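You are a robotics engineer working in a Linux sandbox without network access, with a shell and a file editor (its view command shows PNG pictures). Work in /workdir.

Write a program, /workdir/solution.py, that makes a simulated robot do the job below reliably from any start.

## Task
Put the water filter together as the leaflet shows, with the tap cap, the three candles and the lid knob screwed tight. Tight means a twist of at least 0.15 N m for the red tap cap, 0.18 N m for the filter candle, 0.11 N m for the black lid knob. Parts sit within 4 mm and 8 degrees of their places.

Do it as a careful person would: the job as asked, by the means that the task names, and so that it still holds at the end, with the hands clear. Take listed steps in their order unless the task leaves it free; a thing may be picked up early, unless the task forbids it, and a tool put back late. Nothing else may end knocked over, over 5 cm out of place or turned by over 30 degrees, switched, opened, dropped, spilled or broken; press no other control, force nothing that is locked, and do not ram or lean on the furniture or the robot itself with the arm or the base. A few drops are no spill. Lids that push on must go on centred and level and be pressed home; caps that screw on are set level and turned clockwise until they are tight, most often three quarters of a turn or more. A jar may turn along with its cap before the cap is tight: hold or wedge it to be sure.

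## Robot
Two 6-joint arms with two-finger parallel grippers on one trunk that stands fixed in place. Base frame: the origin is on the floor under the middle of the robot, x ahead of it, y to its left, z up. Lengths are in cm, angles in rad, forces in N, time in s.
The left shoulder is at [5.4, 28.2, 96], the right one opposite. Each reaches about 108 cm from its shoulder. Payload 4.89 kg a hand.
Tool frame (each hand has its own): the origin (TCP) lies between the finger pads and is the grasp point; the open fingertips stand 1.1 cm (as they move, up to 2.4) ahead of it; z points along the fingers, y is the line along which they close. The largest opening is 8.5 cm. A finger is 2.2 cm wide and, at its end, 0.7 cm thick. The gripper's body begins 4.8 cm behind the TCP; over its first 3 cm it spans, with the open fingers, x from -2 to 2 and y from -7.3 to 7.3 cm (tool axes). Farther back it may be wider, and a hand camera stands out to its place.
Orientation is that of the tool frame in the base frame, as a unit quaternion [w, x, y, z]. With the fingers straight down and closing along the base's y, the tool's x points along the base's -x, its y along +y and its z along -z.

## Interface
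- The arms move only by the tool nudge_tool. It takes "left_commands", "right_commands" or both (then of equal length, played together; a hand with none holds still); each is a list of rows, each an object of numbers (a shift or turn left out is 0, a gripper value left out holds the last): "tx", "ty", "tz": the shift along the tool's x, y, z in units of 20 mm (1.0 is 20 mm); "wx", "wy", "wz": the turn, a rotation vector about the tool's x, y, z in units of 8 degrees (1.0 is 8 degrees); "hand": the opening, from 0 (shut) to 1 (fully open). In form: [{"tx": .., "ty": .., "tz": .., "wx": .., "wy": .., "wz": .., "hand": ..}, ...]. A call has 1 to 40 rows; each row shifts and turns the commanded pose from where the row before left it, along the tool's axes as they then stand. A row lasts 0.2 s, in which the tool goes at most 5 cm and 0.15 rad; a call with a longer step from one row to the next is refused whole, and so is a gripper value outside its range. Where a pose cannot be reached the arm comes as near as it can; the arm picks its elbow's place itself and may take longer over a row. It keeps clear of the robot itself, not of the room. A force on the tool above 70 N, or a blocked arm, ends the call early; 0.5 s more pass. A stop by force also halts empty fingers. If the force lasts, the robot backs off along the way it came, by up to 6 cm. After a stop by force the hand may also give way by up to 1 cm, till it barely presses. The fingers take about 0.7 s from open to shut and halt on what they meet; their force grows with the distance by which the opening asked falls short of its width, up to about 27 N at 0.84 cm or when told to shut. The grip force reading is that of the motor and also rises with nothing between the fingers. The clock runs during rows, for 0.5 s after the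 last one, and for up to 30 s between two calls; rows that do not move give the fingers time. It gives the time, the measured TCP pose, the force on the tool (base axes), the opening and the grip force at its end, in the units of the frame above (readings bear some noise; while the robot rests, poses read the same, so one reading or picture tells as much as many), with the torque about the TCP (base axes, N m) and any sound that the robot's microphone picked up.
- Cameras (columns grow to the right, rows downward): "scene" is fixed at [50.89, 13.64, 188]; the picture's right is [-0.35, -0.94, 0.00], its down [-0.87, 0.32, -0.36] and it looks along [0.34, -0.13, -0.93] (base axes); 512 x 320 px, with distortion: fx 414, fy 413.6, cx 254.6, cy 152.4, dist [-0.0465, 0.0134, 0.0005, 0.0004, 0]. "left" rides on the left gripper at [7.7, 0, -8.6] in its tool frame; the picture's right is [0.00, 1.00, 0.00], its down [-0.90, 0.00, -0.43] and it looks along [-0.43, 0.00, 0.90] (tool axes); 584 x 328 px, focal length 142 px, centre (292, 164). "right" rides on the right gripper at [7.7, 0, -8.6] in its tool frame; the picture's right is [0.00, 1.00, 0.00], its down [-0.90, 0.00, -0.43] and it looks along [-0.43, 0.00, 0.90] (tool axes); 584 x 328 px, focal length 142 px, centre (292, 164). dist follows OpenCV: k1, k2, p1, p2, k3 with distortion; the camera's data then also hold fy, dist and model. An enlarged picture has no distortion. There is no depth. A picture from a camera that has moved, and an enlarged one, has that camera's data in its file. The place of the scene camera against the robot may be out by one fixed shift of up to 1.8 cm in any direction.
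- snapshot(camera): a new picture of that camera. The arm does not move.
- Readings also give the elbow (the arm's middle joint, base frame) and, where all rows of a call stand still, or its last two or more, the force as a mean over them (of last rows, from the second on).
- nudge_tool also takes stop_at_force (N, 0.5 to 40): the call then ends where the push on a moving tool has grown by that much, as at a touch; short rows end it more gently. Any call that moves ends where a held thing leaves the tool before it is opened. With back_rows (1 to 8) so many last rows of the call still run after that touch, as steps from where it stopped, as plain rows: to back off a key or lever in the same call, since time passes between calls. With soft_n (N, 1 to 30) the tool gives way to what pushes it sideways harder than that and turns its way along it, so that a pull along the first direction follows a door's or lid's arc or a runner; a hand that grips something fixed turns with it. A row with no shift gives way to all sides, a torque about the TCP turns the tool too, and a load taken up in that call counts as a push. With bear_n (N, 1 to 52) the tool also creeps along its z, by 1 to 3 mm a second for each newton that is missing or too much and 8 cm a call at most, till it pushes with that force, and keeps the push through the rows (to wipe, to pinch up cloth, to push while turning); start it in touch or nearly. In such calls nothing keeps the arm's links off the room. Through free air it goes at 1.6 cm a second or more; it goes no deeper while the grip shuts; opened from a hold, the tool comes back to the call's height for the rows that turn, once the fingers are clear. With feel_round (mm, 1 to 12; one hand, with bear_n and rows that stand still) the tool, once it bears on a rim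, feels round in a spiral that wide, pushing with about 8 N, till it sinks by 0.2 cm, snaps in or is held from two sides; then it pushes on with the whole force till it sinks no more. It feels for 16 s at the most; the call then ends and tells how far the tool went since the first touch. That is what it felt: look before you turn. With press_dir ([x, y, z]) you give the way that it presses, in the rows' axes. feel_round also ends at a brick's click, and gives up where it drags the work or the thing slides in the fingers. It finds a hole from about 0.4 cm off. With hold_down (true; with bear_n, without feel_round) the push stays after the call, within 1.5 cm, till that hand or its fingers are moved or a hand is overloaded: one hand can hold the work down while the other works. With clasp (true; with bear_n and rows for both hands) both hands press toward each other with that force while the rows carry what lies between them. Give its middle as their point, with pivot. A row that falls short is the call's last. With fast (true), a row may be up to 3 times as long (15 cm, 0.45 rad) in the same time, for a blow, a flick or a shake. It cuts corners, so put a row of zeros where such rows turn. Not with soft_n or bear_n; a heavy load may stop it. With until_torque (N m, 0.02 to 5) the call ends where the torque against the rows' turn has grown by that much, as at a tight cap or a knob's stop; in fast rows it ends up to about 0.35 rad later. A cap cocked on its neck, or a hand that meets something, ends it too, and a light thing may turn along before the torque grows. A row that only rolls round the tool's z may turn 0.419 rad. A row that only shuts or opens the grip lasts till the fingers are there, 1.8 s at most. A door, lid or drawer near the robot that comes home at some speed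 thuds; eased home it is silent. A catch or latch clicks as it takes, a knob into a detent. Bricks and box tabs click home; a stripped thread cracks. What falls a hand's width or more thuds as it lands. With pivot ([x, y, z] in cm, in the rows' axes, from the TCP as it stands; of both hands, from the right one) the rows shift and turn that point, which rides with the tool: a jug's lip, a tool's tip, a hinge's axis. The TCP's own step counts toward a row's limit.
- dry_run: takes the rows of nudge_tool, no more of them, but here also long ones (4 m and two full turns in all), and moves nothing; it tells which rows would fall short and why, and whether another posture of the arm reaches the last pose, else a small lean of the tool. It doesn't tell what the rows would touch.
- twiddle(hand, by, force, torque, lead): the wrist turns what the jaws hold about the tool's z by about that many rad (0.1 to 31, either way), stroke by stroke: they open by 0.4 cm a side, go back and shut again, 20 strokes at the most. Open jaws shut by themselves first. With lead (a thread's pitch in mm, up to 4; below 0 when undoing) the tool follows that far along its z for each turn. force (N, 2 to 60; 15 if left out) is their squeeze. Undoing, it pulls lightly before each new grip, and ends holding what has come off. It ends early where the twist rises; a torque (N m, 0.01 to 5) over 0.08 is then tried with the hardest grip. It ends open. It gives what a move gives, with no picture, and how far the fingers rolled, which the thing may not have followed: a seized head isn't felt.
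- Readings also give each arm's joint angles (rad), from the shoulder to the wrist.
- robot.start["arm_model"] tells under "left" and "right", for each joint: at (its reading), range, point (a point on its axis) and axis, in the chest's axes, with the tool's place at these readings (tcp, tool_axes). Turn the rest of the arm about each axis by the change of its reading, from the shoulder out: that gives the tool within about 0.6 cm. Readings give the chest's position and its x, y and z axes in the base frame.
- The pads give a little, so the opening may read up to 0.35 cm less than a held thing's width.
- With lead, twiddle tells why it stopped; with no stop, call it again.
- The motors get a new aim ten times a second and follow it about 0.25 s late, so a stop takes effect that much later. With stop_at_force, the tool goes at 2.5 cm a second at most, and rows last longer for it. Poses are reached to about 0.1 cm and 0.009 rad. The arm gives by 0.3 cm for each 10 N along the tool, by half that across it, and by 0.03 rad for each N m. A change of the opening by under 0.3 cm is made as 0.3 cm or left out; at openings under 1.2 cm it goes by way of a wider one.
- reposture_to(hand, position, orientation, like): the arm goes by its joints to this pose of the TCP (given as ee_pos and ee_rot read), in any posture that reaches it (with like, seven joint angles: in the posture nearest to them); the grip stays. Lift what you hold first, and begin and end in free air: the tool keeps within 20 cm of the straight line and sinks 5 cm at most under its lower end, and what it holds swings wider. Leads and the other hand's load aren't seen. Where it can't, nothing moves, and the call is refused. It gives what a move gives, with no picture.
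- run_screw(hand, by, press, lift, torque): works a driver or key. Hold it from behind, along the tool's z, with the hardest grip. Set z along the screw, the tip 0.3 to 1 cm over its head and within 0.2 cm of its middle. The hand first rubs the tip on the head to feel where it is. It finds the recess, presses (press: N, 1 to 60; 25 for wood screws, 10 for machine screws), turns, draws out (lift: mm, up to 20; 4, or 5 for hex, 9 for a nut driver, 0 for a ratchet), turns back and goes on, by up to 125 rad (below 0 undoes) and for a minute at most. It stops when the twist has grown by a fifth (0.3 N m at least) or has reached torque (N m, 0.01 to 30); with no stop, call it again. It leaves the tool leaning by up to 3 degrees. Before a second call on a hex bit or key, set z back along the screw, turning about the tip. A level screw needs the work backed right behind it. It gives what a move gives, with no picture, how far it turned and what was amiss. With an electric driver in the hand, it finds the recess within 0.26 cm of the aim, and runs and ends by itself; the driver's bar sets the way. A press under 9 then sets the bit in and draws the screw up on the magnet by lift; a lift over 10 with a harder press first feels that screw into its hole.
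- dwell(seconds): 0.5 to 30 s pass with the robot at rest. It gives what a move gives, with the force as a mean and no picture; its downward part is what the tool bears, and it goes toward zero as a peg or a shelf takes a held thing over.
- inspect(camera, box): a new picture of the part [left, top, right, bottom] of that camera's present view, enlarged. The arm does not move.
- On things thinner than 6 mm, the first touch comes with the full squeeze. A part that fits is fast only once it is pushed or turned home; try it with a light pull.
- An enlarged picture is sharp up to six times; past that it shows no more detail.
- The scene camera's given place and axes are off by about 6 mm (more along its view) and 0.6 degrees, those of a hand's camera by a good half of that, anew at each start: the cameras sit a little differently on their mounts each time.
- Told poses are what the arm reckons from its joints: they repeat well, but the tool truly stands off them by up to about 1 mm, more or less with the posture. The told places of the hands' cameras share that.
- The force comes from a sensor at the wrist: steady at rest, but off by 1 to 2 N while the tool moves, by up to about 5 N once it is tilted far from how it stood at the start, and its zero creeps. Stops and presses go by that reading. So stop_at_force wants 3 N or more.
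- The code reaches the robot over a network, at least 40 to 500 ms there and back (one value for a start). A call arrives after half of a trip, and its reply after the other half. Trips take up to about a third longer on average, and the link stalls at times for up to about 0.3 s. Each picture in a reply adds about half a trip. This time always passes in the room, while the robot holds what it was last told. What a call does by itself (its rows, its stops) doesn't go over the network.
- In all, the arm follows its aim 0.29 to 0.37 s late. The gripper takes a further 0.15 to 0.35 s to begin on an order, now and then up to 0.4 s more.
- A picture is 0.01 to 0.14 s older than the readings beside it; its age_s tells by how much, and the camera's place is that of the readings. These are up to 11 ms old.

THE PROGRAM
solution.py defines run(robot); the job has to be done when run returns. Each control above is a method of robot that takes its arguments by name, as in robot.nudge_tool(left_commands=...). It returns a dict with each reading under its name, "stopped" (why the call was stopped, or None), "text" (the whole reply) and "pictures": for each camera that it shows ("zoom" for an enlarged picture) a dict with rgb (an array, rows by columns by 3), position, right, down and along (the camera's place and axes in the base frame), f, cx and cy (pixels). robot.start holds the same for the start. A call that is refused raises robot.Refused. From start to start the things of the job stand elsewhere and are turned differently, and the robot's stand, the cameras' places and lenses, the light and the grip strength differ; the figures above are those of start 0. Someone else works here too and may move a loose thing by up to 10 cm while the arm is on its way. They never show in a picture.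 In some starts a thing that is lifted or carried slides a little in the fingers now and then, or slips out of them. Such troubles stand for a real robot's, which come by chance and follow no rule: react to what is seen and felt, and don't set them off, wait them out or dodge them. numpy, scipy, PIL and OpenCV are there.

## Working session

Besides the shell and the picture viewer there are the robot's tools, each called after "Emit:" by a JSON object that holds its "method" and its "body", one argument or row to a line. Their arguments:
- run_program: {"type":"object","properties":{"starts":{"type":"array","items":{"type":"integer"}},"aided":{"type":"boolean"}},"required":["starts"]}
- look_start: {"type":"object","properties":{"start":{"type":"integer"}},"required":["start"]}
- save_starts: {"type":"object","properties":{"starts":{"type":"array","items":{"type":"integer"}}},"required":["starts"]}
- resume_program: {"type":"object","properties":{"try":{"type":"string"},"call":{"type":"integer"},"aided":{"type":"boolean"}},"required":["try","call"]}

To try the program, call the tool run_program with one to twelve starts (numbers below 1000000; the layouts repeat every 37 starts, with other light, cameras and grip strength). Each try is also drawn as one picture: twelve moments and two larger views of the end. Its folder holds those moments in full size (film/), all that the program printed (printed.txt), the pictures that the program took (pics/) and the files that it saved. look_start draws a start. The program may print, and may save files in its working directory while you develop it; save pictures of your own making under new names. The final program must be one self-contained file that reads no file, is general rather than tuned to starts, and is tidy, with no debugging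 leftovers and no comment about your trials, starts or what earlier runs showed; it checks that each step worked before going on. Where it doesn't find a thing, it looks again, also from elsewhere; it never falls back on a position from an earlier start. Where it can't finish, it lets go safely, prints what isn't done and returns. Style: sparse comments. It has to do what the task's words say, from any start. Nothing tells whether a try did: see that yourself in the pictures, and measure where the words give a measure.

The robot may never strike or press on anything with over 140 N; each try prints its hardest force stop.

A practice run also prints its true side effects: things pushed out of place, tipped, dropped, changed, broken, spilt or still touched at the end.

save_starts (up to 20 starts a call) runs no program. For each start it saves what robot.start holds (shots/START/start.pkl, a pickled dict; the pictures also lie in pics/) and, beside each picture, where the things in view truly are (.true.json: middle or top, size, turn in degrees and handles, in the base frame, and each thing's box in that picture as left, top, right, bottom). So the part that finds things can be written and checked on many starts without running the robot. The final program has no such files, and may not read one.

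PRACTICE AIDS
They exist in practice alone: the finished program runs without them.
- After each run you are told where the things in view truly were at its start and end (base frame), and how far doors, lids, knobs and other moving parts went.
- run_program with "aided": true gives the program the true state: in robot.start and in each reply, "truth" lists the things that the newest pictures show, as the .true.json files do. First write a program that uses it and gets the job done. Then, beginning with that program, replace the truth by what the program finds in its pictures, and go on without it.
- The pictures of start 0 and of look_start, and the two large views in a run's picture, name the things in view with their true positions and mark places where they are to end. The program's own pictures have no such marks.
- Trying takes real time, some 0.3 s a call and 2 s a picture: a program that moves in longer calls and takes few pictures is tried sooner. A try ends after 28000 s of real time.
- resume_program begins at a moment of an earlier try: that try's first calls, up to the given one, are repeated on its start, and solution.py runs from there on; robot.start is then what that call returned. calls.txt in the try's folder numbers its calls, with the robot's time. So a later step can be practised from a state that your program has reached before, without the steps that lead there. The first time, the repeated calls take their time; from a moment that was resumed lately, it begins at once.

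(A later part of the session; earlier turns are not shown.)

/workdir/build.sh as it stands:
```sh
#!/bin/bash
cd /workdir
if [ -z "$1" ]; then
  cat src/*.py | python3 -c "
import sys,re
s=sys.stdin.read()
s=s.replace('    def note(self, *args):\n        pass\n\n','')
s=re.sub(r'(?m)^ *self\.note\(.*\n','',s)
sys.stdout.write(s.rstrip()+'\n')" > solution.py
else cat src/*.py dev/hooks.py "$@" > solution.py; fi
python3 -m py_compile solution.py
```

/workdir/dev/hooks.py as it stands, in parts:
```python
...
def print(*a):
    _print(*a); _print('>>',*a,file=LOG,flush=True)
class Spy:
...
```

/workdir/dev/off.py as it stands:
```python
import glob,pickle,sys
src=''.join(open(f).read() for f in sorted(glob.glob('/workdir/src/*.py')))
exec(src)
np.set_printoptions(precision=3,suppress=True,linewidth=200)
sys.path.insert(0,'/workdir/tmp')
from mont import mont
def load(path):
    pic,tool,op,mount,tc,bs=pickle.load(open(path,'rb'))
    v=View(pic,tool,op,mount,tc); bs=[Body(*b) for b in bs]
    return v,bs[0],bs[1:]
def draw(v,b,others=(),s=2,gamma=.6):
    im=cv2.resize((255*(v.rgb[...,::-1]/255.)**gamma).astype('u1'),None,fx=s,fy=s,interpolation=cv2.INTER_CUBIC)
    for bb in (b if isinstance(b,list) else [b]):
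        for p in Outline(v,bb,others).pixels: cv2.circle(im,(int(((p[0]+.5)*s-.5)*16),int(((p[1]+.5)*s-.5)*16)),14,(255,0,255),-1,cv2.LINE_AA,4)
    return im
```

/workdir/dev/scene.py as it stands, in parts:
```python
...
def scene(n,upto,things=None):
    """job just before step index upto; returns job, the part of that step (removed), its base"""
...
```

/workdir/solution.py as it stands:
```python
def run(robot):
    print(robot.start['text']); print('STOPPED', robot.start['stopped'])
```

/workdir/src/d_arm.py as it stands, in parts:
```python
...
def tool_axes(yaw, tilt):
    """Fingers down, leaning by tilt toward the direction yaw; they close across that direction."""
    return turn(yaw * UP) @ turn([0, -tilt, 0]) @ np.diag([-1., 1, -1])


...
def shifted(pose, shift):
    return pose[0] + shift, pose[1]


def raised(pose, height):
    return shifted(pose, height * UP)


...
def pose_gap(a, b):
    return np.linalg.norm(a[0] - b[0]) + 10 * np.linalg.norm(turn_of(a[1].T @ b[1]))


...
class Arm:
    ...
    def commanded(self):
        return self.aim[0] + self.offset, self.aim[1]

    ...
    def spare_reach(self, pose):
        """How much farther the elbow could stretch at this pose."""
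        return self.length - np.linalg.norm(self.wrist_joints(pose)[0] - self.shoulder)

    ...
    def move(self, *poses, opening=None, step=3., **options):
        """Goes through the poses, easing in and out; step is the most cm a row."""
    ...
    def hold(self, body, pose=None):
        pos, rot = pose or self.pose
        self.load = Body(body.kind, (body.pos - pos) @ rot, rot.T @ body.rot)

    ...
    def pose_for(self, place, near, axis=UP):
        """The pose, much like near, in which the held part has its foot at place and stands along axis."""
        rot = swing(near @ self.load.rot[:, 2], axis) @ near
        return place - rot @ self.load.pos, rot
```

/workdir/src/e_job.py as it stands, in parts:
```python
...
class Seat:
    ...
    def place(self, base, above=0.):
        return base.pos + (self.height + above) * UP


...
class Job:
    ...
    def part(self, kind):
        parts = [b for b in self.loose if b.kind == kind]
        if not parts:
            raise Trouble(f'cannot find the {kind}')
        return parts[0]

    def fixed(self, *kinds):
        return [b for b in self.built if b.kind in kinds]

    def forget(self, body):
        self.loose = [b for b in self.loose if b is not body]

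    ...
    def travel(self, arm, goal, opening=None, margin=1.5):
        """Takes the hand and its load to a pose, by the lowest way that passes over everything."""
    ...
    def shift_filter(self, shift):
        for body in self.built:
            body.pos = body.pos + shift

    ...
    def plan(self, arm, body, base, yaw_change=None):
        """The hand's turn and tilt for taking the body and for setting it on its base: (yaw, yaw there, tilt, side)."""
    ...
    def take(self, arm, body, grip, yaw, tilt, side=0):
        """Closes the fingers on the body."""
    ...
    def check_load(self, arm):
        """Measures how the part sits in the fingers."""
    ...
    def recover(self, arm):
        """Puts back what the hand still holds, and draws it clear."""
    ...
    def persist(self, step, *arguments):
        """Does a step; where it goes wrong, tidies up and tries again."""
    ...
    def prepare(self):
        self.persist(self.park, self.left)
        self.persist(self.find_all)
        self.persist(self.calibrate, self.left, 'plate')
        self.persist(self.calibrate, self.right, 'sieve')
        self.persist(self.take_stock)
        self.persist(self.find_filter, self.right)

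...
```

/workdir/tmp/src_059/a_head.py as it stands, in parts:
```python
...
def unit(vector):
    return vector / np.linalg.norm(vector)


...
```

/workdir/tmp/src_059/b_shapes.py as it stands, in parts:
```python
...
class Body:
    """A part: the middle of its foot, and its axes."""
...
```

```bash
cd /workdir && cat > tmp/e8.py <<'E'
exec(open('/workdir/dev/scene.py').read())
job,body,base=scene(8,12); arm=job.right
rot=Rotation.from_quat([-0.044,0.999,-0.001,0.004]).as_matrix()
print('spare at the stop',arm.spare_reach((np.array([92.59,-20.92,96.27]),rot)))
def carry(job,body,base,show=False):
    arm=getattr(job,SEATS[body.kind].side); job.active=arm; seat=SEATS[body.kind]; job.rack=21*DEG
    job.loose.append(body)
    yaw,there,tilt,side=job.plan(arm,body,base,.1 if body.kind=='plate' else None); job.forget(body)
    pose=GRIPS[body.kind].pose(body,yaw,tilt,side)
    S={'p':raised(pose,1.5)}
    class A(Arm):
        pose=property(lambda s:S['p']); commanded=pose; opening=GRIPS[body.kind].width
    arm.__class__=A; arm.hold(body,pose); seen=[]
    def mv(*poses,**k): seen.extend(poses); S['p']=poses[-1]
    arm.move=mv; arm.creep=lambda p,*a,**k: mv(p)
    hover=seat.entry+(3 if body.kind=='candle' else 2)
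    around=[b.top-seat.place(base)[2]+1.5 for b in job.fixed('candle') if body.shape.radius>5]
    t=time.time(); job.travel(arm,arm.pose_for(seat.place(base,max([hover]+around)),tool_axes(there,tilt))); t=time.time()-t
    if show:
        for p in seen: print(p[0].round(1),'lean %.0f spare %.1f'%(np.arccos(-p[1][2,2])/DEG,arm.spare_reach(p)))
    return min(map(arm.spare_reach,seen)),max(np.arccos(-p[1][2,2].clip(-1,1)) for p in seen)/DEG-tilt/DEG,t
job.shift_filter(np.array([83.35,-7.24,74])-job.built[0].pos)
print(carry(job,body,base,True))
for n in list(range(20))+[25]:
    row=[]
    for i,k in enumerate(STEPS):
        if k in('plate','ring','upper tank','sieve','lid','knob','cartridge') or i==7:
            row.append('%s %.1f/%.0f'%(k[:3],*carry(*scene(n,i))[:2]))
    print(n,' '.join(row))
E
timeout 550 python3 tmp/e8.py
```

```text
spare at the stop 0.0737590948742195
[ 92.9 -21.2  93.4] lean 3 spare 1.8
[ 92.2 -20.2 102.8] lean 6 spare 0.6
[ 91.6 -19.2 103. ] lean 6 spare 0.9
[ 90.9 -18.2 103. ] lean 6 spare 1.3
[ 90.2 -17.2 103. ] lean 6 spare 1.6
[ 89.5 -16.2 102.7] lean 3 spare 0.7
[ 88.8 -15.2 102.7] lean 3 spare 1.1
[ 88.1 -14.2 102.7] lean 3 spare 1.4
[ 87.4 -13.2 102.7] lean 3 spare 1.7
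[ 86.8 -12.2 102.7] lean 3 spare 2.0
[ 86.1 -11.2 102.6] lean nan spare 0.9
[ 85.4 -10.2 102.7] lean nan spare 1.1
[ 84.7  -9.2 102.7] lean nan spare 1.3
[ 84.   -8.2 102.8] lean nan spare 1.5
[ 83.4  -7.2 102.8] lean nan spare 1.7
(np.float64(0.5840251824487979), np.float64(5.9999999999999645), 0.022212743759155273)
0 car 3.1/0 pla 3.4/-0 can 0.8/0 rin 1.3/0 upp 1.0/0 sie 2.4/0 lid 2.4/0 kno 1.5/0
1 car 1.8/-0 pla 3.1/0 can 1.7/0 rin 1.8/0 upp 1.3/0 sie 1.5/0 lid 3.0/0 kno 2.4/0
2 car 3.1/0 pla 3.2/0 can 1.4/0 rin 2.7/0 upp 1.8/0 sie 2.2/0 lid 1.6/0 kno 1.9/0
3 car 1.8/0 pla 3.4/0 can 0.8/0 rin 3.7/0 upp 1.9/0 sie 1.4/-0 lid 2.6/0 kno 1.6/0
4 car 3.2/-0 pla 3.1/0 can 1.6/0 rin 2.6/0 upp 1.1/0 sie 1.8/-0 lid 1.6/0 kno 2.0/0
5 car 2.7/0 pla 3.2/0 can 1.0/0 rin 2.0/0 upp 1.5/0 sie 1.3/0 lid 3.2/0 kno 1.6/0
6 car 1.4/0 pla 3.1/0 can 2.0/0 rin 3.5/0 upp 1.6/0 sie 1.3/0 lid 2.4/0 kno 1.3/0
7 car 1.3/-0 pla 3.2/-0 can 1.4/0 rin 1.6/0 upp 1.5/0 sie 3.0/-0 lid 2.3/-0 kno 2.0/0
8 car 2.8/0 pla 3.4/0 can 2.0/-0 rin 1.5/0 upp 1.1/-0 sie 2.6/-0 lid 1.6/0 kno 1.2/0
9 car 2.7/0 pla 3.2/0 can 0.8/0 rin 1.9/0 upp 1.5/0 sie 1.1/0 lid 1.6/0 kno 1.5/0
10 car 1.9/0 pla 2.3/0 can 0.9/0 rin 4.8/0 upp 1.0/0 sie 0.8/3 lid 1.5/0 kno 1.3/0
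11 car 1.2/-0 pla 2.3/0 can 1.0/0 rin 1.8/0 upp 1.3/0 sie 3.2/0 lid 3.0/0 kno 1.8/0
12 car 3.2/0 pla 3.4/0 can 1.7/0 rin 2.8/0 upp 1.1/0 sie 1.4/-0 lid 1.7/0 kno 2.0/0
13 car 3.3/-0 pla 2.8/0 can 1.6/0 rin 4.4/0 upp 1.1/0 sie 2.7/0 lid 3.3/0 kno 2.1/0
14 car 1.9/0 pla 3.5/0 can 1.1/0 rin 2.0/0 upp 1.0/0 sie 1.7/0 lid 2.1/0 kno 2.0/0
15 car 3.0/-0 pla 2.3/0 can 1.2/0 rin 3.4/0 upp 1.7/0 sie 2.7/0 lid 2.3/0 kno 1.8/0
16 car 2.9/-0 pla 3.5/0 can 1.1/0 rin 2.3/0 upp 1.7/0 sie 2.6/0 lid 2.0/0 kno 1.7/0
17 car 1.9/0 pla 2.7/0 can 0.8/0 rin 5.3/0 upp 1.0/0 sie 1.1/-0 lid 1.9/0 kno 3.0/0
18 car 2.3/0 pla 3.3/0 can 1.0/-0 rin 4.6/0 upp 1.3/0 sie 0.7/3 lid 3.5/0 kno 1.6/-0
19 car 3.4/0 pla 3.4/0 can 1.1/0 rin 1.8/-0 upp 1.2/0 sie 2.7/0 lid 1.9/0 kno 1.7/0
25 car 3.3/0 pla 3.3/0 can 2.0/0 rin 4.3/0 upp 1.2/0 sie 0.9/3 lid 1.7/0 kno 2.5/0/workdir/tmp/e8.py:20: RuntimeWarning: invalid value encountered in arccos
  for p in seen: print(p[0].round(1),'lean %.0f spare %.1f'%(np.arccos(-p[1][2,2])/DEG,arm.spare_reach(p)))
```

```bash
cd /workdir && cat > dev/steep.py <<'E'
def run(robot):
    job=Job(Spy(robot)); job.prepare(); arm=job.right
    sieve=job.part('sieve'); tank=job.fixed('tank')[0]
    c=sieve.pos+17.5*unit(np.array([-10.3,15,0]))
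    base=Body('upper tank',c+13.88*UP); job.built+=[Body('plate',c+11.7*UP),base]
    yaw,there,tilt,side=job.plan(arm,sieve,base)
    job.take(arm,sieve,GRIPS['sieve'],yaw,tilt,side); arm.move(raised(arm.commanded,1.5),step=.6); job.check_load(arm)
    goal=arm.pose_for(SEATS['sieve'].place(base,3.4),tool_axes(there,tilt))
    job.travel(arm,goal); print('gap at goal',pose_gap(goal,arm.pose),'tilt',tilt/DEG); job.check_load(arm)
    print('beyond reach:',arm.move(shifted(arm.commanded,np.array([14,0,0]))),arm.pose[0],arm.commanded[0])
    p=shifted(arm.commanded,np.array([-5,0,0])); arm.move(p); print('gap after',pose_gap(p,arm.pose))
    job.recover(arm); job.persist(job.park,arm)
E
./build.sh dev/steep.py
```

```text
(no output)
```

Emit:
{"method": "run_program", "body": {
  "starts": [8,7]
}}

```text
start 8: the program ran to its end; ended at 112 s after 52 calls; force stops 0; side effects: none; picture: runs/064_start8/film.png
truly, at the start (base frame, cm): steel lower tank middle [86.2, -3.3, 80.2], turned -88.0 degrees; orange valve pin middle [71.0, 0.1, 75.7], turned -70.0 degrees; mineral cartridge middle [68.1, -24.0, 77.4], turned -89.0 degrees; candle plate middle [100.0, 17.1, 75.6], turned -64.0 degrees; black washer middle [99.9, 33.8, 75.5], turned -90.0 degrees; black washer middle [93.4, 33.7, 75.5], turned -90.0 degrees; black washer middle [86.9, 33.7, 75.5], turned -90.0 degrees; yellow sealing ring middle [73.8, 38.3, 74.4], turned -94.0 degrees; clear upper tank middle [77.2, -42.4, 79.0], turned -84.0 degrees; blue sieve middle [93.6, -22.2, 74.9], turned -96.0 degrees; steel lid middle [78.2, 15.6, 76.1], turned -100.0 degrees; red tap cap middle [69.8, -16.2, 75.5], turned -118.0 degrees; filter candle middle [68.3, -4.7, 77.6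], turned -102.0 degrees; filter candle middle [80.3, -17.7, 77.6], turned -85.0 degrees; filter candle middle [72.3, -30.3, 77.6], turned -94.0 degrees; black lid knob middle [90.7, -36.2, 75.2], turned -123.0 degrees
truly, at the end (base frame, cm): steel lower tank middle [86.2, -3.3, 80.2], turned -88.0 degrees; orange valve pin middle [71.0, 0.1, 75.7], turned -70.0 degrees; mineral cartridge middle [68.1, -24.0, 77.4], turned -89.0 degrees; candle plate middle [100.0, 17.1, 75.6], turned -64.0 degrees; black washer middle [99.9, 33.8, 75.5], turned -90.0 degrees; black washer middle [93.4, 33.7, 75.5], turned -90.0 degrees; black washer middle [86.9, 33.7, 75.5], turned -90.0 degrees; yellow sealing ring middle [73.8, 38.3, 74.4], turned -94.0 degrees; clear upper tank middle [77.2, -42.4, 79.0], turned -84.0 degrees; blue sieve middle [93.6, -22.2, 74.9], turned -96.0 degrees; steel lid middle [78.2, 15.6, 76.1], turned -100.0 degrees; red tap cap middle [69.8, -16.2, 75.5], turned -118.0 degrees; filter candle middle [68.3, -4.7, 77.6], turned -102.0 degrees; filter candle middle [80.3, -17.7, 77.6], turned -85.0 degrees; filter candle middle [72.3, -30.3, 77.6], turned -94.0 degrees; black lid knob middle [90.7, -36.2, 75.2], turned -123.0 degrees
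gap at goal 0.17074566204941383 tilt 0.0
   [45 nudge_tool] right hand out of reach, approached as far as the arm can: row 2 (row 2: joint 3 at its end (1 is at the shoulder); short by 1.3 cm and 0.0 rad)
beyond reach: the arm does not reach that far [ 85.76  -7.86 102.7 ] [ 85.76  -7.86 102.7 ]
gap after 0.074110751830708

start 7: the program ran to its end; ended at 120 s after 52 calls; force stops 0; side effects: none; picture: runs/064_start7/film.png
truly, at the start (base frame, cm): steel lower tank middle [85.3, -3.0, 80.2], turned -96.0 degrees; orange valve pin middle [71.7, -14.5, 75.7], turned -98.0 degrees; mineral cartridge middle [65.2, -26.4, 77.4], turned -124.0 degrees; candle plate middle [94.6, 17.8, 75.6], turned -98.0 degrees; black washer middle [107.7, 32.2, 75.5], turned -105.0 degrees; black washer middle [101.4, 33.9, 75.5], turned -105.0 degrees; black washer middle [95.1, 35.5, 75.5], turned -105.0 degrees; yellow sealing ring middle [74.5, 38.6, 74.4], turned -109.0 degrees; clear upper tank middle [81.4, -48.5, 79.0], turned -98.0 degrees; blue sieve middle [96.5, -24.3, 74.9], turned -92.0 degrees; steel lid middle [69.6, 17.6, 76.1], turned -89.0 degrees; red tap cap middle [70.8, -5.9, 75.5], turned -90.0 degrees; filter candle middle [77.6, -15.9, 77.6], turned -88.0 degrees; filter candle middle [73.5, -25.2, 77.6], turned -82.0 degrees; filter candle middle [82.1, -32.4, 77.6], turned -88.0 degrees; black lid knob middle [87.9, -36.0, 75.2], turned -67.0 degrees
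truly, at the end (base frame, cm): steel lower tank middle [85.3, -3.0, 80.2], turned -96.0 degrees; orange valve pin middle [71.7, -14.5, 75.7], turned -98.0 degrees; mineral cartridge middle [65.2, -26.4, 77.4], turned -124.0 degrees; candle plate middle [94.6, 17.8, 75.6], turned -98.0 degrees; black washer middle [107.7, 32.2, 75.5], turned -105.0 degrees; black washer middle [101.4, 33.9, 75.5], turned -105.0 degrees; black washer middle [95.1, 35.5, 75.5], turned -105.0 degrees; yellow sealing ring middle [74.5, 38.6, 74.4], turned -109.0 degrees; clear upper tank middle [81.4, -48.5, 79.0], turned -98.0 degrees; blue sieve middle [96.5, -24.3, 74.9], turned -92.0 degrees; steel lid middle [69.6, 17.6, 76.1], turned -89.0 degrees; red tap cap middle [70.8, -5.9, 75.5], turned -90.0 degrees; filter candle middle [77.6, -15.9, 77.6], turned -88.0 degrees; filter candle middle [73.5, -25.2, 77.6], turned -82.0 degrees; filter candle middle [82.1, -32.4, 77.6], turned -88.0 degrees; black lid knob middle [87.9, -36.0, 75.2], turned -67.0 degrees
gap at goal 0.21523137014309104 tilt 5.0
   [45 nudge_tool] right hand out of reach, approached as far as the arm can: row 2 (row 2: joint 3 at its end (1 is at the shoulder); short by 0.5 cm and 0.0 rad)
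beyond reach: the arm does not reach that far [ 89.4  -10.05 102.96] [ 89.4  -10.05 102.96]
gap after 0.07214092512329066
```

```bash
cd /workdir && ./build.sh && wc -l solution.py && awk 'length>120 {print FILENAME": "FNR": "length}' solution.py; grep -n "note(\|open(\|pickle\|truth\|import " solution.py; python3 -m pyflakes solution.py 2>/dev/null; grep -n "#" solution.py; grep -n "print(" solution.py; ls runs | sed 's/.*start//' | sort -n | uniq | tr '\n' ' '; cp solution.py tmp/solution_065.py; cp -r src tmp/src_065
```

```text
1732 solution.py
6:from functools import cached_property
7:from itertools import product
9:import cv2
10:import numpy as np
11:from scipy.ndimage import distance_transform_edt, maximum_filter
12:from scipy.spatial.transform import Rotation
58:# ---------------------------------------------------------------- the parts
230:# ---------------------------------------------------------------- seeing
562:# ---------------------------------------------------------------- moving
721:                # rows count in hundredths of a cm and of a degree; what is left over goes into the next row
813:# ---------------------------------------------------------------- the job
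920:    # ---- the room
1010:    # ---- finding
1225:    # ---- taking
1238:            # a part that leans is propped under its high side, so the fingers close along the level
1471:    # ---- placing
1567:            # its shadow has the same outline, but is less dark
1572:    # ---- checking
1599:    # ---- the steps
1685:                    print(f'While putting the {arm.load.kind} back: {trouble}.')
1698:                print(f'Setback: {trouble}.')
1726:        print('The filter is put together.')
1728:        print(f'Stopped: {trouble}. Not done: {", ".join(STEPS[job.done:])}.')
1732:        print(f'The hand could not draw back: {trouble}.')
0 1 2 3 4 5 6 7 8 9 10 11 12 13 14 15 16 17 18 19 20 21 22 23 24 25 26 27 28 29 37 38 39 40 42 43 44 46 47 50 53 56 112 125 148 150 151 154 155 156 158 160 162 163 165 166 188 190 
```

```bash
cd /workdir && sed -n '/def slide_tank/,/def release/p;/def fit_part/,/def note_studs/p' solution.py; cat tmp/judge.py
```

```text
    def slide_tank(self, arm, tank, shift):
        """Takes the open tank by its wall and slides it over the table, bearing most of its weight."""
        grip = GRIPS['tank']
        points = hand_points(grip.width + grip.gap)

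        def cost(way):
            pose = grip.pose(tank, *way)
            there = self.strain(arm, points, shifted(pose, shift), tank)
            return self.strain(arm, points, pose, tank) + there + .3 * way[0] ** 2 + grip.tilt_cost * way[1]

        way = min(product(YAWS, np.arange(0, 51, 5) * DEG, (-1, 1)), key=cost)
        if not np.isfinite(cost(way)):
            raise Trouble('cannot reach the tank')
        self.take(arm, tank, grip, *way)
        self.origin = None
        arm.move(raised(arm.commanded, .6), step=.3)
        arm.creep(shifted(arm.commanded, shift), 15)
        arm.move(raised(arm.commanded, -.6), step=.3)
        self.shift_filter((arm.held().pos - tank.pos) * [1, 1, 0])
        self.release(arm, grip.gap)
        self.find_filter(arm)

    def draw_near(self, arm):
        """Brings the open tank back if it has been moved toward the end of the arms' reach. Returns whether it did."""
        tank = self.fixed('tank')[0]

        def reach(shift):
            return max(span(tank.pos + shift - a.shoulder) for a in (self.left, self.right))

        def room(shift):
            return min(span(a.pos + shift - b.middle) - a.spread - b.spread for a, b in product(self.built, self.loose))

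        if self.fixed('plate') or reach(0) < HARD_REACH:
            return False
        shifts = [length * heading(angle) for length in range(13) for angle in np.arange(110, 251, 10) * DEG]
        free = [s for s in shifts if min(map(room, np.linspace(0 * s, s, 6))) >= min(room(0), .8)]
        shift = min(free, key=lambda s: max(EASY_REACH, reach(s)) + .5 * max(0, 4 - room(s)) + .05 * span(s))
        if reach(shift) > reach(0) - 1.5:
            return False
        self.slide_tank(arm, tank, shift)
        return True

    def release(self, arm, gap):
    def fit_part(self, kind, base):
        seat = SEATS[kind]
        arm = getattr(self, seat.side)
        body = self.on_seat(arm, kind, base)
        if body is None:
            self.let_go = None
            body = self.standing(arm, kind)
            self.look_at(arm, base)
            if self.failures < 3 and self.draw_near(arm):
                self.look_at(arm, base)
            body = self.put_in(arm, body, base)
        elif seat.torque or not (kind in ('cartridge', 'washer') or self.sits(body, base)):
            body = self.put_in(arm, body, base, on_thread=bool(seat.torque))
        if kind == 'washer':
            body = self.settle_washer(arm, base)
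        for force in (20, 35, 50) if kind == 'cartridge' else (0,):
            if force:
                self.press(arm, body.pos + (body.shape.height + .3) * UP, force)
            if self.seen_seated(arm, body, base):
                if kind == 'candle':
                    self.turn_plate(base, body.pos)
                self.built.append(Body(kind, seat.place(base)))
                self.let_go = None
                return
        raise Trouble(f'the {kind} does not sit in its place')

    def note_studs(self):
import sys,re,numpy as np
Z={'orange valve pin':80.3,'red tap cap':81.0,'mineral cartridge':80.8,'candle plate':87.3,'black washer':87.2,'filter candle':91.1,'yellow sealing ring':87.4,'clear upper tank':92.9,'blue sieve':97.4,'steel lid':99.7,'black lid knob':101.7}
for line in sys.stdin:
    if not line.strip(): continue
    tag,rest=line.split(':',1)
    T=[(m[1].strip(),np.array(eval(m[2])),float(m[3])) for m in re.finditer(r'([a-z ]+) middle (\[.*?\]), turned (\S+)',rest)]
    n,c,y=T[0]; h=np.array([np.cos(np.radians(y+90)),np.sin(np.radians(y+90)),0]); a=c+2.5*h
    worst=(0,'')
    for n,p,t in T[1:]:
        r=np.hypot(*(p-a)[:2])
        side=np.hypot(*(p-(a-11.92*h))[:2]) if n in('orange valve pin','red tap cap') else abs(r-4) if n in('black washer','filter candle') else r
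        worst=max(worst,(np.hypot(side,p[2]-Z[n]),n))
    print(tag,len(T),'worst %.2f %s'%worst,'plate turn',[t-y for n,p,t in T if n=='candle plate'])
```

Emit:
{"method": "run_program", "body": {
  "starts": [236,230,247,240,249,232]
}}

```text
start 236: the program ran to its end; ended at 1503 s after 690 calls; force stops 0; side effects: none; picture: runs/065_start236/film.png
truly, at the start (base frame, cm): steel lower tank middle [86.5, -1.6, 80.2], turned -89.0 degrees; orange valve pin middle [61.6, -4.3, 75.7], turned -79.0 degrees; mineral cartridge middle [66.9, -28.6, 77.4], turned -96.0 degrees; candle plate middle [94.0, 19.3, 75.6], turned -100.0 degrees; black washer middle [102.8, 35.4, 75.5], turned -84.0 degrees; black washer middle [96.3, 34.8, 75.5], turned -84.0 degrees; black washer middle [89.9, 34.1, 75.5], turned -84.0 degrees; yellow sealing ring middle [72.4, 38.2, 74.4], turned -76.0 degrees; clear upper tank middle [73.3, -47.0, 79.0], turned -120.0 degrees; blue sieve middle [91.5, -23.3, 74.9], turned -86.0 degrees; steel lid middle [74.3, 17.7, 76.1], turned -87.0 degrees; red tap cap middle [68.2, -5.1, 75.5], turned -109.0 degrees; filter candle middle [79.0, -14.2, 77.6], turned -122.0 degrees; filter candle middle [78.8, -22.3, 77.6], turned -118.0 degrees; filter candle middle [78.8, -30.9, 77.6], turned -85.0 degrees; black lid knob middle [95.6, -36.4, 75.2], turned -95.0 degrees
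truly, at the end (base frame, cm): steel lower tank middle [86.4, -1.9, 80.2], turned -88.0 degrees; orange valve pin middle [76.9, -2.3, 80.3], turned -82.0 degrees; mineral cartridge middle [89.0, -1.8, 80.8], turned -76.0 degrees; candle plate middle [89.0, -1.8, 87.3], turned -92.0 degrees; black washer middle [87.1, 1.8, 87.2], turned -148.0 degrees; black washer middle [86.9, -5.2, 87.2], turned 170.0 degrees; black washer middle [93.0, -1.9, 87.2], turned -99.0 degrees; yellow sealing ring middle [88.9, -1.8, 87.4], turned -175.0 degrees; clear upper tank middle [89.0, -1.8, 92.9], turned -118.0 degrees; blue sieve middle [89.0, -1.7, 97.4], turned -64.0 degrees; steel lid middle [89.0, -1.6, 99.7], turned -140.0 degrees; red tap cap middle [77.0, -2.3, 81.0], turned -112.0 degrees; filter candle middle [86.9, -5.2, 91.1], turned -72.0 degrees; filter candle middle [93.0, -1.9, 91.1], turned -74.0 degrees; filter candle middle [87.1, 1.7, 91.1], turned -32.0 degrees; black lid knob middle [89.0, -1.6, 101.7], turned -22.0 degrees
Setback: stopped in row 6 (left hand): the held thing left the tool; the commanded pose is now the measured one.
Setback: the lid is not where it was.
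The filter is put together.

start 230: the program ran to its end; ended at 1387 s after 663 calls; force stops 0; side effects: none; picture: runs/065_start230/film.png
truly, at the start (base frame, cm): steel lower tank middle [86.2, -3.3, 80.2], turned -88.0 degrees; orange valve pin middle [71.0, 0.1, 75.7], turned -70.0 degrees; mineral cartridge middle [68.1, -24.0, 77.4], turned -89.0 degrees; candle plate middle [100.0, 17.1, 75.6], turned -64.0 degrees; black washer middle [99.9, 33.8, 75.5], turned -90.0 degrees; black washer middle [93.4, 33.7, 75.5], turned -90.0 degrees; black washer middle [86.9, 33.7, 75.5], turned -90.0 degrees; yellow sealing ring middle [73.8, 38.3, 74.4], turned -94.0 degrees; clear upper tank middle [77.2, -42.4, 79.0], turned -84.0 degrees; blue sieve middle [93.6, -22.2, 74.9], turned -96.0 degrees; steel lid middle [78.2, 15.6, 76.1], turned -100.0 degrees; red tap cap middle [69.8, -16.2, 75.5], turned -118.0 degrees; filter candle middle [68.3, -4.7, 77.6], turned -102.0 degrees; filter candle middle [80.3, -17.7, 77.6], turned -85.0 degrees; filter candle middle [72.3, -30.3, 77.6], turned -94.0 degrees; black lid knob middle [90.7, -36.2, 75.2], turned -123.0 degrees
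truly, at the end (base frame, cm): steel lower tank middle [85.9, -3.4, 80.2], turned -88.0 degrees; orange valve pin middle [76.5, -3.7, 80.3], turned -85.0 degrees; mineral cartridge middle [88.5, -3.3, 80.8], turned -77.0 degrees; candle plate middle [88.6, -3.3, 87.3], turned -89.0 degrees; black washer middle [86.4, 0.1, 87.2], turned -146.0 degrees; black washer middle [86.6, -6.9, 87.2], turned -170.0 degrees; black washer middle [92.5, -3.2, 87.2], turned -96.0 degrees; yellow sealing ring middle [88.4, -3.3, 87.4], turned 166.0 degrees; clear upper tank middle [88.5, -3.4, 92.9], turned -97.0 degrees; blue sieve middle [88.4, -3.3, 97.4], turned -89.0 degrees; steel lid middle [88.3, -3.3, 99.7], turned -121.0 degrees; red tap cap middle [76.5, -3.7, 81.0], turned -167.0 degrees; filter candle middle [92.6, -3.2, 91.1], turned -68.0 degrees; filter candle middle [86.7, -6.8, 91.1], turned -45.0 degrees; filter candle middle [86.5, 0.1, 91.1], turned -18.0 degrees; black lid knob middle [88.3, -3.3, 101.7], turned -55.0 degrees
The filter is put together.

start 247: the program ran to its end; ended at 1394 s after 654 calls; force stops 0; side effects: none; picture: runs/065_start247/film.png
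truly, at the start (base frame, cm): steel lower tank middle [80.4, -3.5, 80.2], turned -86.0 degrees; orange valve pin middle [63.8, -1.5, 75.7], turned -115.0 degrees; mineral cartridge middle [74.1, -21.2, 77.4], turned -104.0 degrees; candle plate middle [90.6, 16.4, 75.6], turned -91.0 degrees; black washer middle [101.9, 29.7, 75.5], turned -113.0 degrees; black washer middle [95.9, 32.2, 75.5], turned -113.0 degrees; black washer middle [89.9, 34.7, 75.5], turned -113.0 degrees; yellow sealing ring middle [73.1, 36.5, 74.4], turned -100.0 degrees; clear upper tank middle [72.3, -43.2, 79.0], turned -101.0 degrees; blue sieve middle [95.2, -22.2, 74.9], turned -85.0 degrees; steel lid middle [71.1, 16.0, 76.1], turned -97.0 degrees; red tap cap middle [67.1, -17.6, 75.5], turned -56.0 degrees; filter candle middle [82.2, -16.2, 77.6], turned -114.0 degrees; filter candle middle [80.6, -22.1, 77.6], turned -88.0 degrees; filter candle middle [71.9, -30.2, 77.6], turned -95.0 degrees; black lid knob middle [93.8, -35.7, 75.2], turned -102.0 degrees
truly, at the end (base frame, cm): steel lower tank middle [80.1, -3.7, 80.2], turned -86.0 degrees; orange valve pin middle [70.7, -4.3, 80.3], turned -117.0 degrees; mineral cartridge middle [82.6, -3.5, 80.8], turned -88.0 degrees; candle plate middle [82.8, -3.5, 87.3], turned -88.0 degrees; black washer middle [80.6, -0.1, 87.2], turned -149.0 degrees; black washer middle [80.8, -7.0, 87.2], turned 157.0 degrees; black washer middle [86.7, -3.3, 87.2], turned -88.0 degrees; yellow sealing ring middle [82.8, -3.4, 87.4], turned -128.0 degrees; clear upper tank middle [82.7, -3.5, 92.9], turned -80.0 degrees; blue sieve middle [82.6, -3.6, 97.4], turned -72.0 degrees; steel lid middle [82.6, -3.6, 99.7], turned -116.0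 degrees; red tap cap middle [70.7, -4.3, 81.0], turned -42.0 degrees; filter candle middle [80.9, -7.0, 91.1], turned -131.0 degrees; filter candle middle [80.6, -0.1, 91.1], turned -56.0 degrees; filter candle middle [86.7, -3.3, 91.1], turned 11.0 degrees; black lid knob middle [82.6, -3.6, 101.7], turned -38.0 degrees
The filter is put together.

start 240: the program ran to its end; ended at 1492 s after 663 calls; force stops 0; side effects: none; picture: runs/065_start240/film.png
truly, at the start (base frame, cm): steel lower tank middle [81.3, -2.9, 80.2], turned -87.0 degrees; orange valve pin middle [69.2, -18.7, 75.7], turned -112.0 degrees; mineral cartridge middle [72.2, -24.6, 77.4], turned -65.0 degrees; candle plate middle [96.3, 18.3, 75.6], turned -96.0 degrees; black washer middle [101.9, 34.1, 75.5], turned -94.0 degrees; black washer middle [95.5, 34.5, 75.5], turned -94.0 degrees; black washer middle [89.0, 35.0, 75.5], turned -94.0 degrees; yellow sealing ring middle [72.8, 36.6, 74.4], turned -102.0 degrees; clear upper tank middle [73.7, -45.1, 79.0], turned -105.0 degrees; blue sieve middle [94.6, -22.5, 74.9], turned -89.0 degrees; steel lid middle [69.1, 16.8, 76.1], turned -95.0 degrees; red tap cap middle [64.6, -14.2, 75.5], turned -101.0 degrees; filter candle middle [76.4, -15.0, 77.6], turned -80.0 degrees; filter candle middle [82.2, -18.6, 77.6], turned -109.0 degrees; filter candle middle [78.8, -26.7, 77.6], turned -101.0 degrees; black lid knob middle [98.7, -37.4, 75.2], turned -76.0 degrees
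truly, at the end (base frame, cm): steel lower tank middle [80.8, -3.0, 80.2], turned -89.0 degrees; orange valve pin middle [71.3, -3.2, 80.3], turned -72.0 degrees; mineral cartridge middle [83.3, -2.9, 80.8], turned -53.0 degrees; candle plate middle [83.4, -3.0, 87.3], turned -89.0 degrees; black washer middle [81.4, 0.4, 87.2], turned -147.0 degrees; black washer middle [81.4, -6.4, 87.2], turned 164.0 degrees; black washer middle [87.4, -3.0, 87.2], turned -97.0 degrees; yellow sealing ring middle [83.3, -3.0, 87.4], turned 170.0 degrees; clear upper tank middle [83.3, -3.0, 92.9], turned -92.0 degrees; blue sieve middle [83.2, -3.1, 97.4], turned -86.0 degrees; steel lid middle [83.1, -3.2, 99.7], turned -123.0 degrees; red tap cap middle [71.4, -3.2, 81.0], turned -92.0 degrees; filter candle middle [87.4, -2.9, 91.1], turned -37.0 degrees; filter candle middle [81.5, -6.5, 91.1], turned -84.0 degrees; filter candle middle [81.4, 0.4, 91.1], turned -35.0 degrees; black lid knob middle [83.1, -3.2, 101.7], turned -10.0 degrees
The filter is put together.

start 249: the program ran to its end; ended at 1493 s after 650 calls; force stops 0; side effects: none; picture: runs/065_start249/film.png
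truly, at the start (base frame, cm): steel lower tank middle [86.5, -3.6, 80.2], turned -89.0 degrees; orange valve pin middle [67.4, -15.1, 75.7], turned -73.0 degrees; mineral cartridge middle [73.2, -30.5, 77.4], turned -78.0 degrees; candle plate middle [93.7, 17.5, 75.6], turned -71.0 degrees; black washer middle [98.9, 37.7, 75.5], turned -82.0 degrees; black washer middle [92.5, 36.8, 75.5], turned -82.0 degrees; black washer middle [86.0, 35.9, 75.5], turned -82.0 degrees; yellow sealing ring middle [68.7, 37.0, 74.4], turned -90.0 degrees; clear upper tank middle [79.4, -48.4, 79.0], turned -99.0 degrees; blue sieve middle [94.8, -21.5, 74.9], turned -90.0 degrees; steel lid middle [70.3, 15.0, 76.1], turned -82.0 degrees; red tap cap middle [68.4, -5.3, 75.5], turned -102.0 degrees; filter candle middle [78.4, -17.1, 77.6], turned -78.0 degrees; filter candle middle [83.5, -24.1, 77.6], turned -92.0 degrees; filter candle middle [66.6, -23.8, 77.6], turned -77.0 degrees; black lid knob middle [94.4, -38.0, 75.2], turned -79.0 degrees
truly, at the end (base frame, cm): steel lower tank middle [86.3, -3.6, 80.2], turned -90.0 degrees; orange valve pin middle [76.9, -3.6, 80.3], turned -80.0 degrees; mineral cartridge middle [88.9, -3.6, 80.8], turned -62.0 degrees; candle plate middle [89.0, -3.6, 87.3], turned -92.0 degrees; black washer middle [87.1, -0.1, 87.2], turned -150.0 degrees; black washer middle [86.8, -7.0, 87.2], turned -174.0 degrees; black washer middle [92.9, -3.8, 87.2], turned -100.0 degrees; yellow sealing ring middle [88.9, -3.6, 87.4], turned 171.0 degrees; clear upper tank middle [88.9, -3.6, 92.9], turned -108.0 degrees; blue sieve middle [88.8, -3.7, 97.4], turned -82.0 degrees; steel lid middle [88.9, -3.8, 99.7], turned -105.0 degrees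; red tap cap middle [76.9, -3.6, 81.0], turned -116.0 degrees; filter candle middle [87.1, -0.1, 91.1], turned -31.0 degrees; filter candle middle [86.8, -7.0, 91.1], turned -40.0 degrees; filter candle middle [93.0, -3.8, 91.1], turned -33.0 degrees; black lid knob middle [88.9, -3.8, 101.7], turned -20.0 degrees
The filter is put together.

start 232: the program ran to its end; ended at 1540 s after 652 calls; force stops 0; side effects: none; picture: runs/065_start232/film.png
truly, at the start (base frame, cm): steel lower tank middle [81.4, -2.0, 80.2], turned -93.0 degrees; orange valve pin middle [62.9, -9.2, 75.7], turned -91.0 degrees; mineral cartridge middle [65.6, -22.1, 77.4], turned -62.0 degrees; candle plate middle [92.4, 18.1, 75.6], turned -109.0 degrees; black washer middle [97.9, 36.3, 75.5], turned -77.0 degrees; black washer middle [91.6, 34.8, 75.5], turned -77.0 degrees; black washer middle [85.2, 33.3, 75.5], turned -77.0 degrees; yellow sealing ring middle [71.7, 40.9, 74.4], turned -89.0 degrees; clear upper tank middle [71.3, -45.4, 79.0], turned -106.0 degrees; blue sieve middle [95.3, -24.2, 74.9], turned -91.0 degrees; steel lid middle [69.7, 17.0, 76.1], turned -99.0 degrees; red tap cap middle [65.4, -3.9, 75.5], turned -67.0 degrees; filter candle middle [75.8, -15.8, 77.6], turned -109.0 degrees; filter candle middle [79.2, -23.7, 77.6], turned -114.0 degrees; filter candle middle [72.6, -21.8, 77.6], turned -91.0 degrees; black lid knob middle [87.2, -39.7, 75.2], turned -86.0 degrees
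truly, at the end (base frame, cm): steel lower tank middle [81.2, -2.0, 80.2], turned -93.0 degrees; orange valve pin middle [71.9, -1.5, 80.3], turned -87.0 degrees; mineral cartridge middle [83.8, -2.1, 80.8], turned -50.0 degrees; candle plate middle [83.9, -2.1, 87.3], turned -94.0 degrees; black washer middle [82.2, 1.5, 87.2], turned -156.0 degrees; black washer middle [81.7, -5.5, 87.2], turned -73.0 degrees; black washer middle [87.9, -2.4, 87.2], turned -96.0 degrees; yellow sealing ring middle [83.8, -2.1, 87.4], turned 169.0 degrees; clear upper tank middle [83.8, -2.2, 92.9], turned -96.0 degrees; blue sieve middle [83.7, -2.1, 97.4], turned -84.0 degrees; steel lid middle [83.6, -2.2, 99.7], turned -126.0 degrees; red tap cap middle [71.9, -1.5, 81.0], turned -86.0 degrees; filter candle middle [82.1, 1.5, 91.1], turned -64.0 degrees; filter candle middle [81.6, -5.5, 91.1], turned -57.0 degrees; filter candle middle [87.9, -2.4, 91.1], turned -44.0 degrees; black lid knob middle [83.6, -2.2, 101.7], turned -15.0 degrees
The filter is put together.
```

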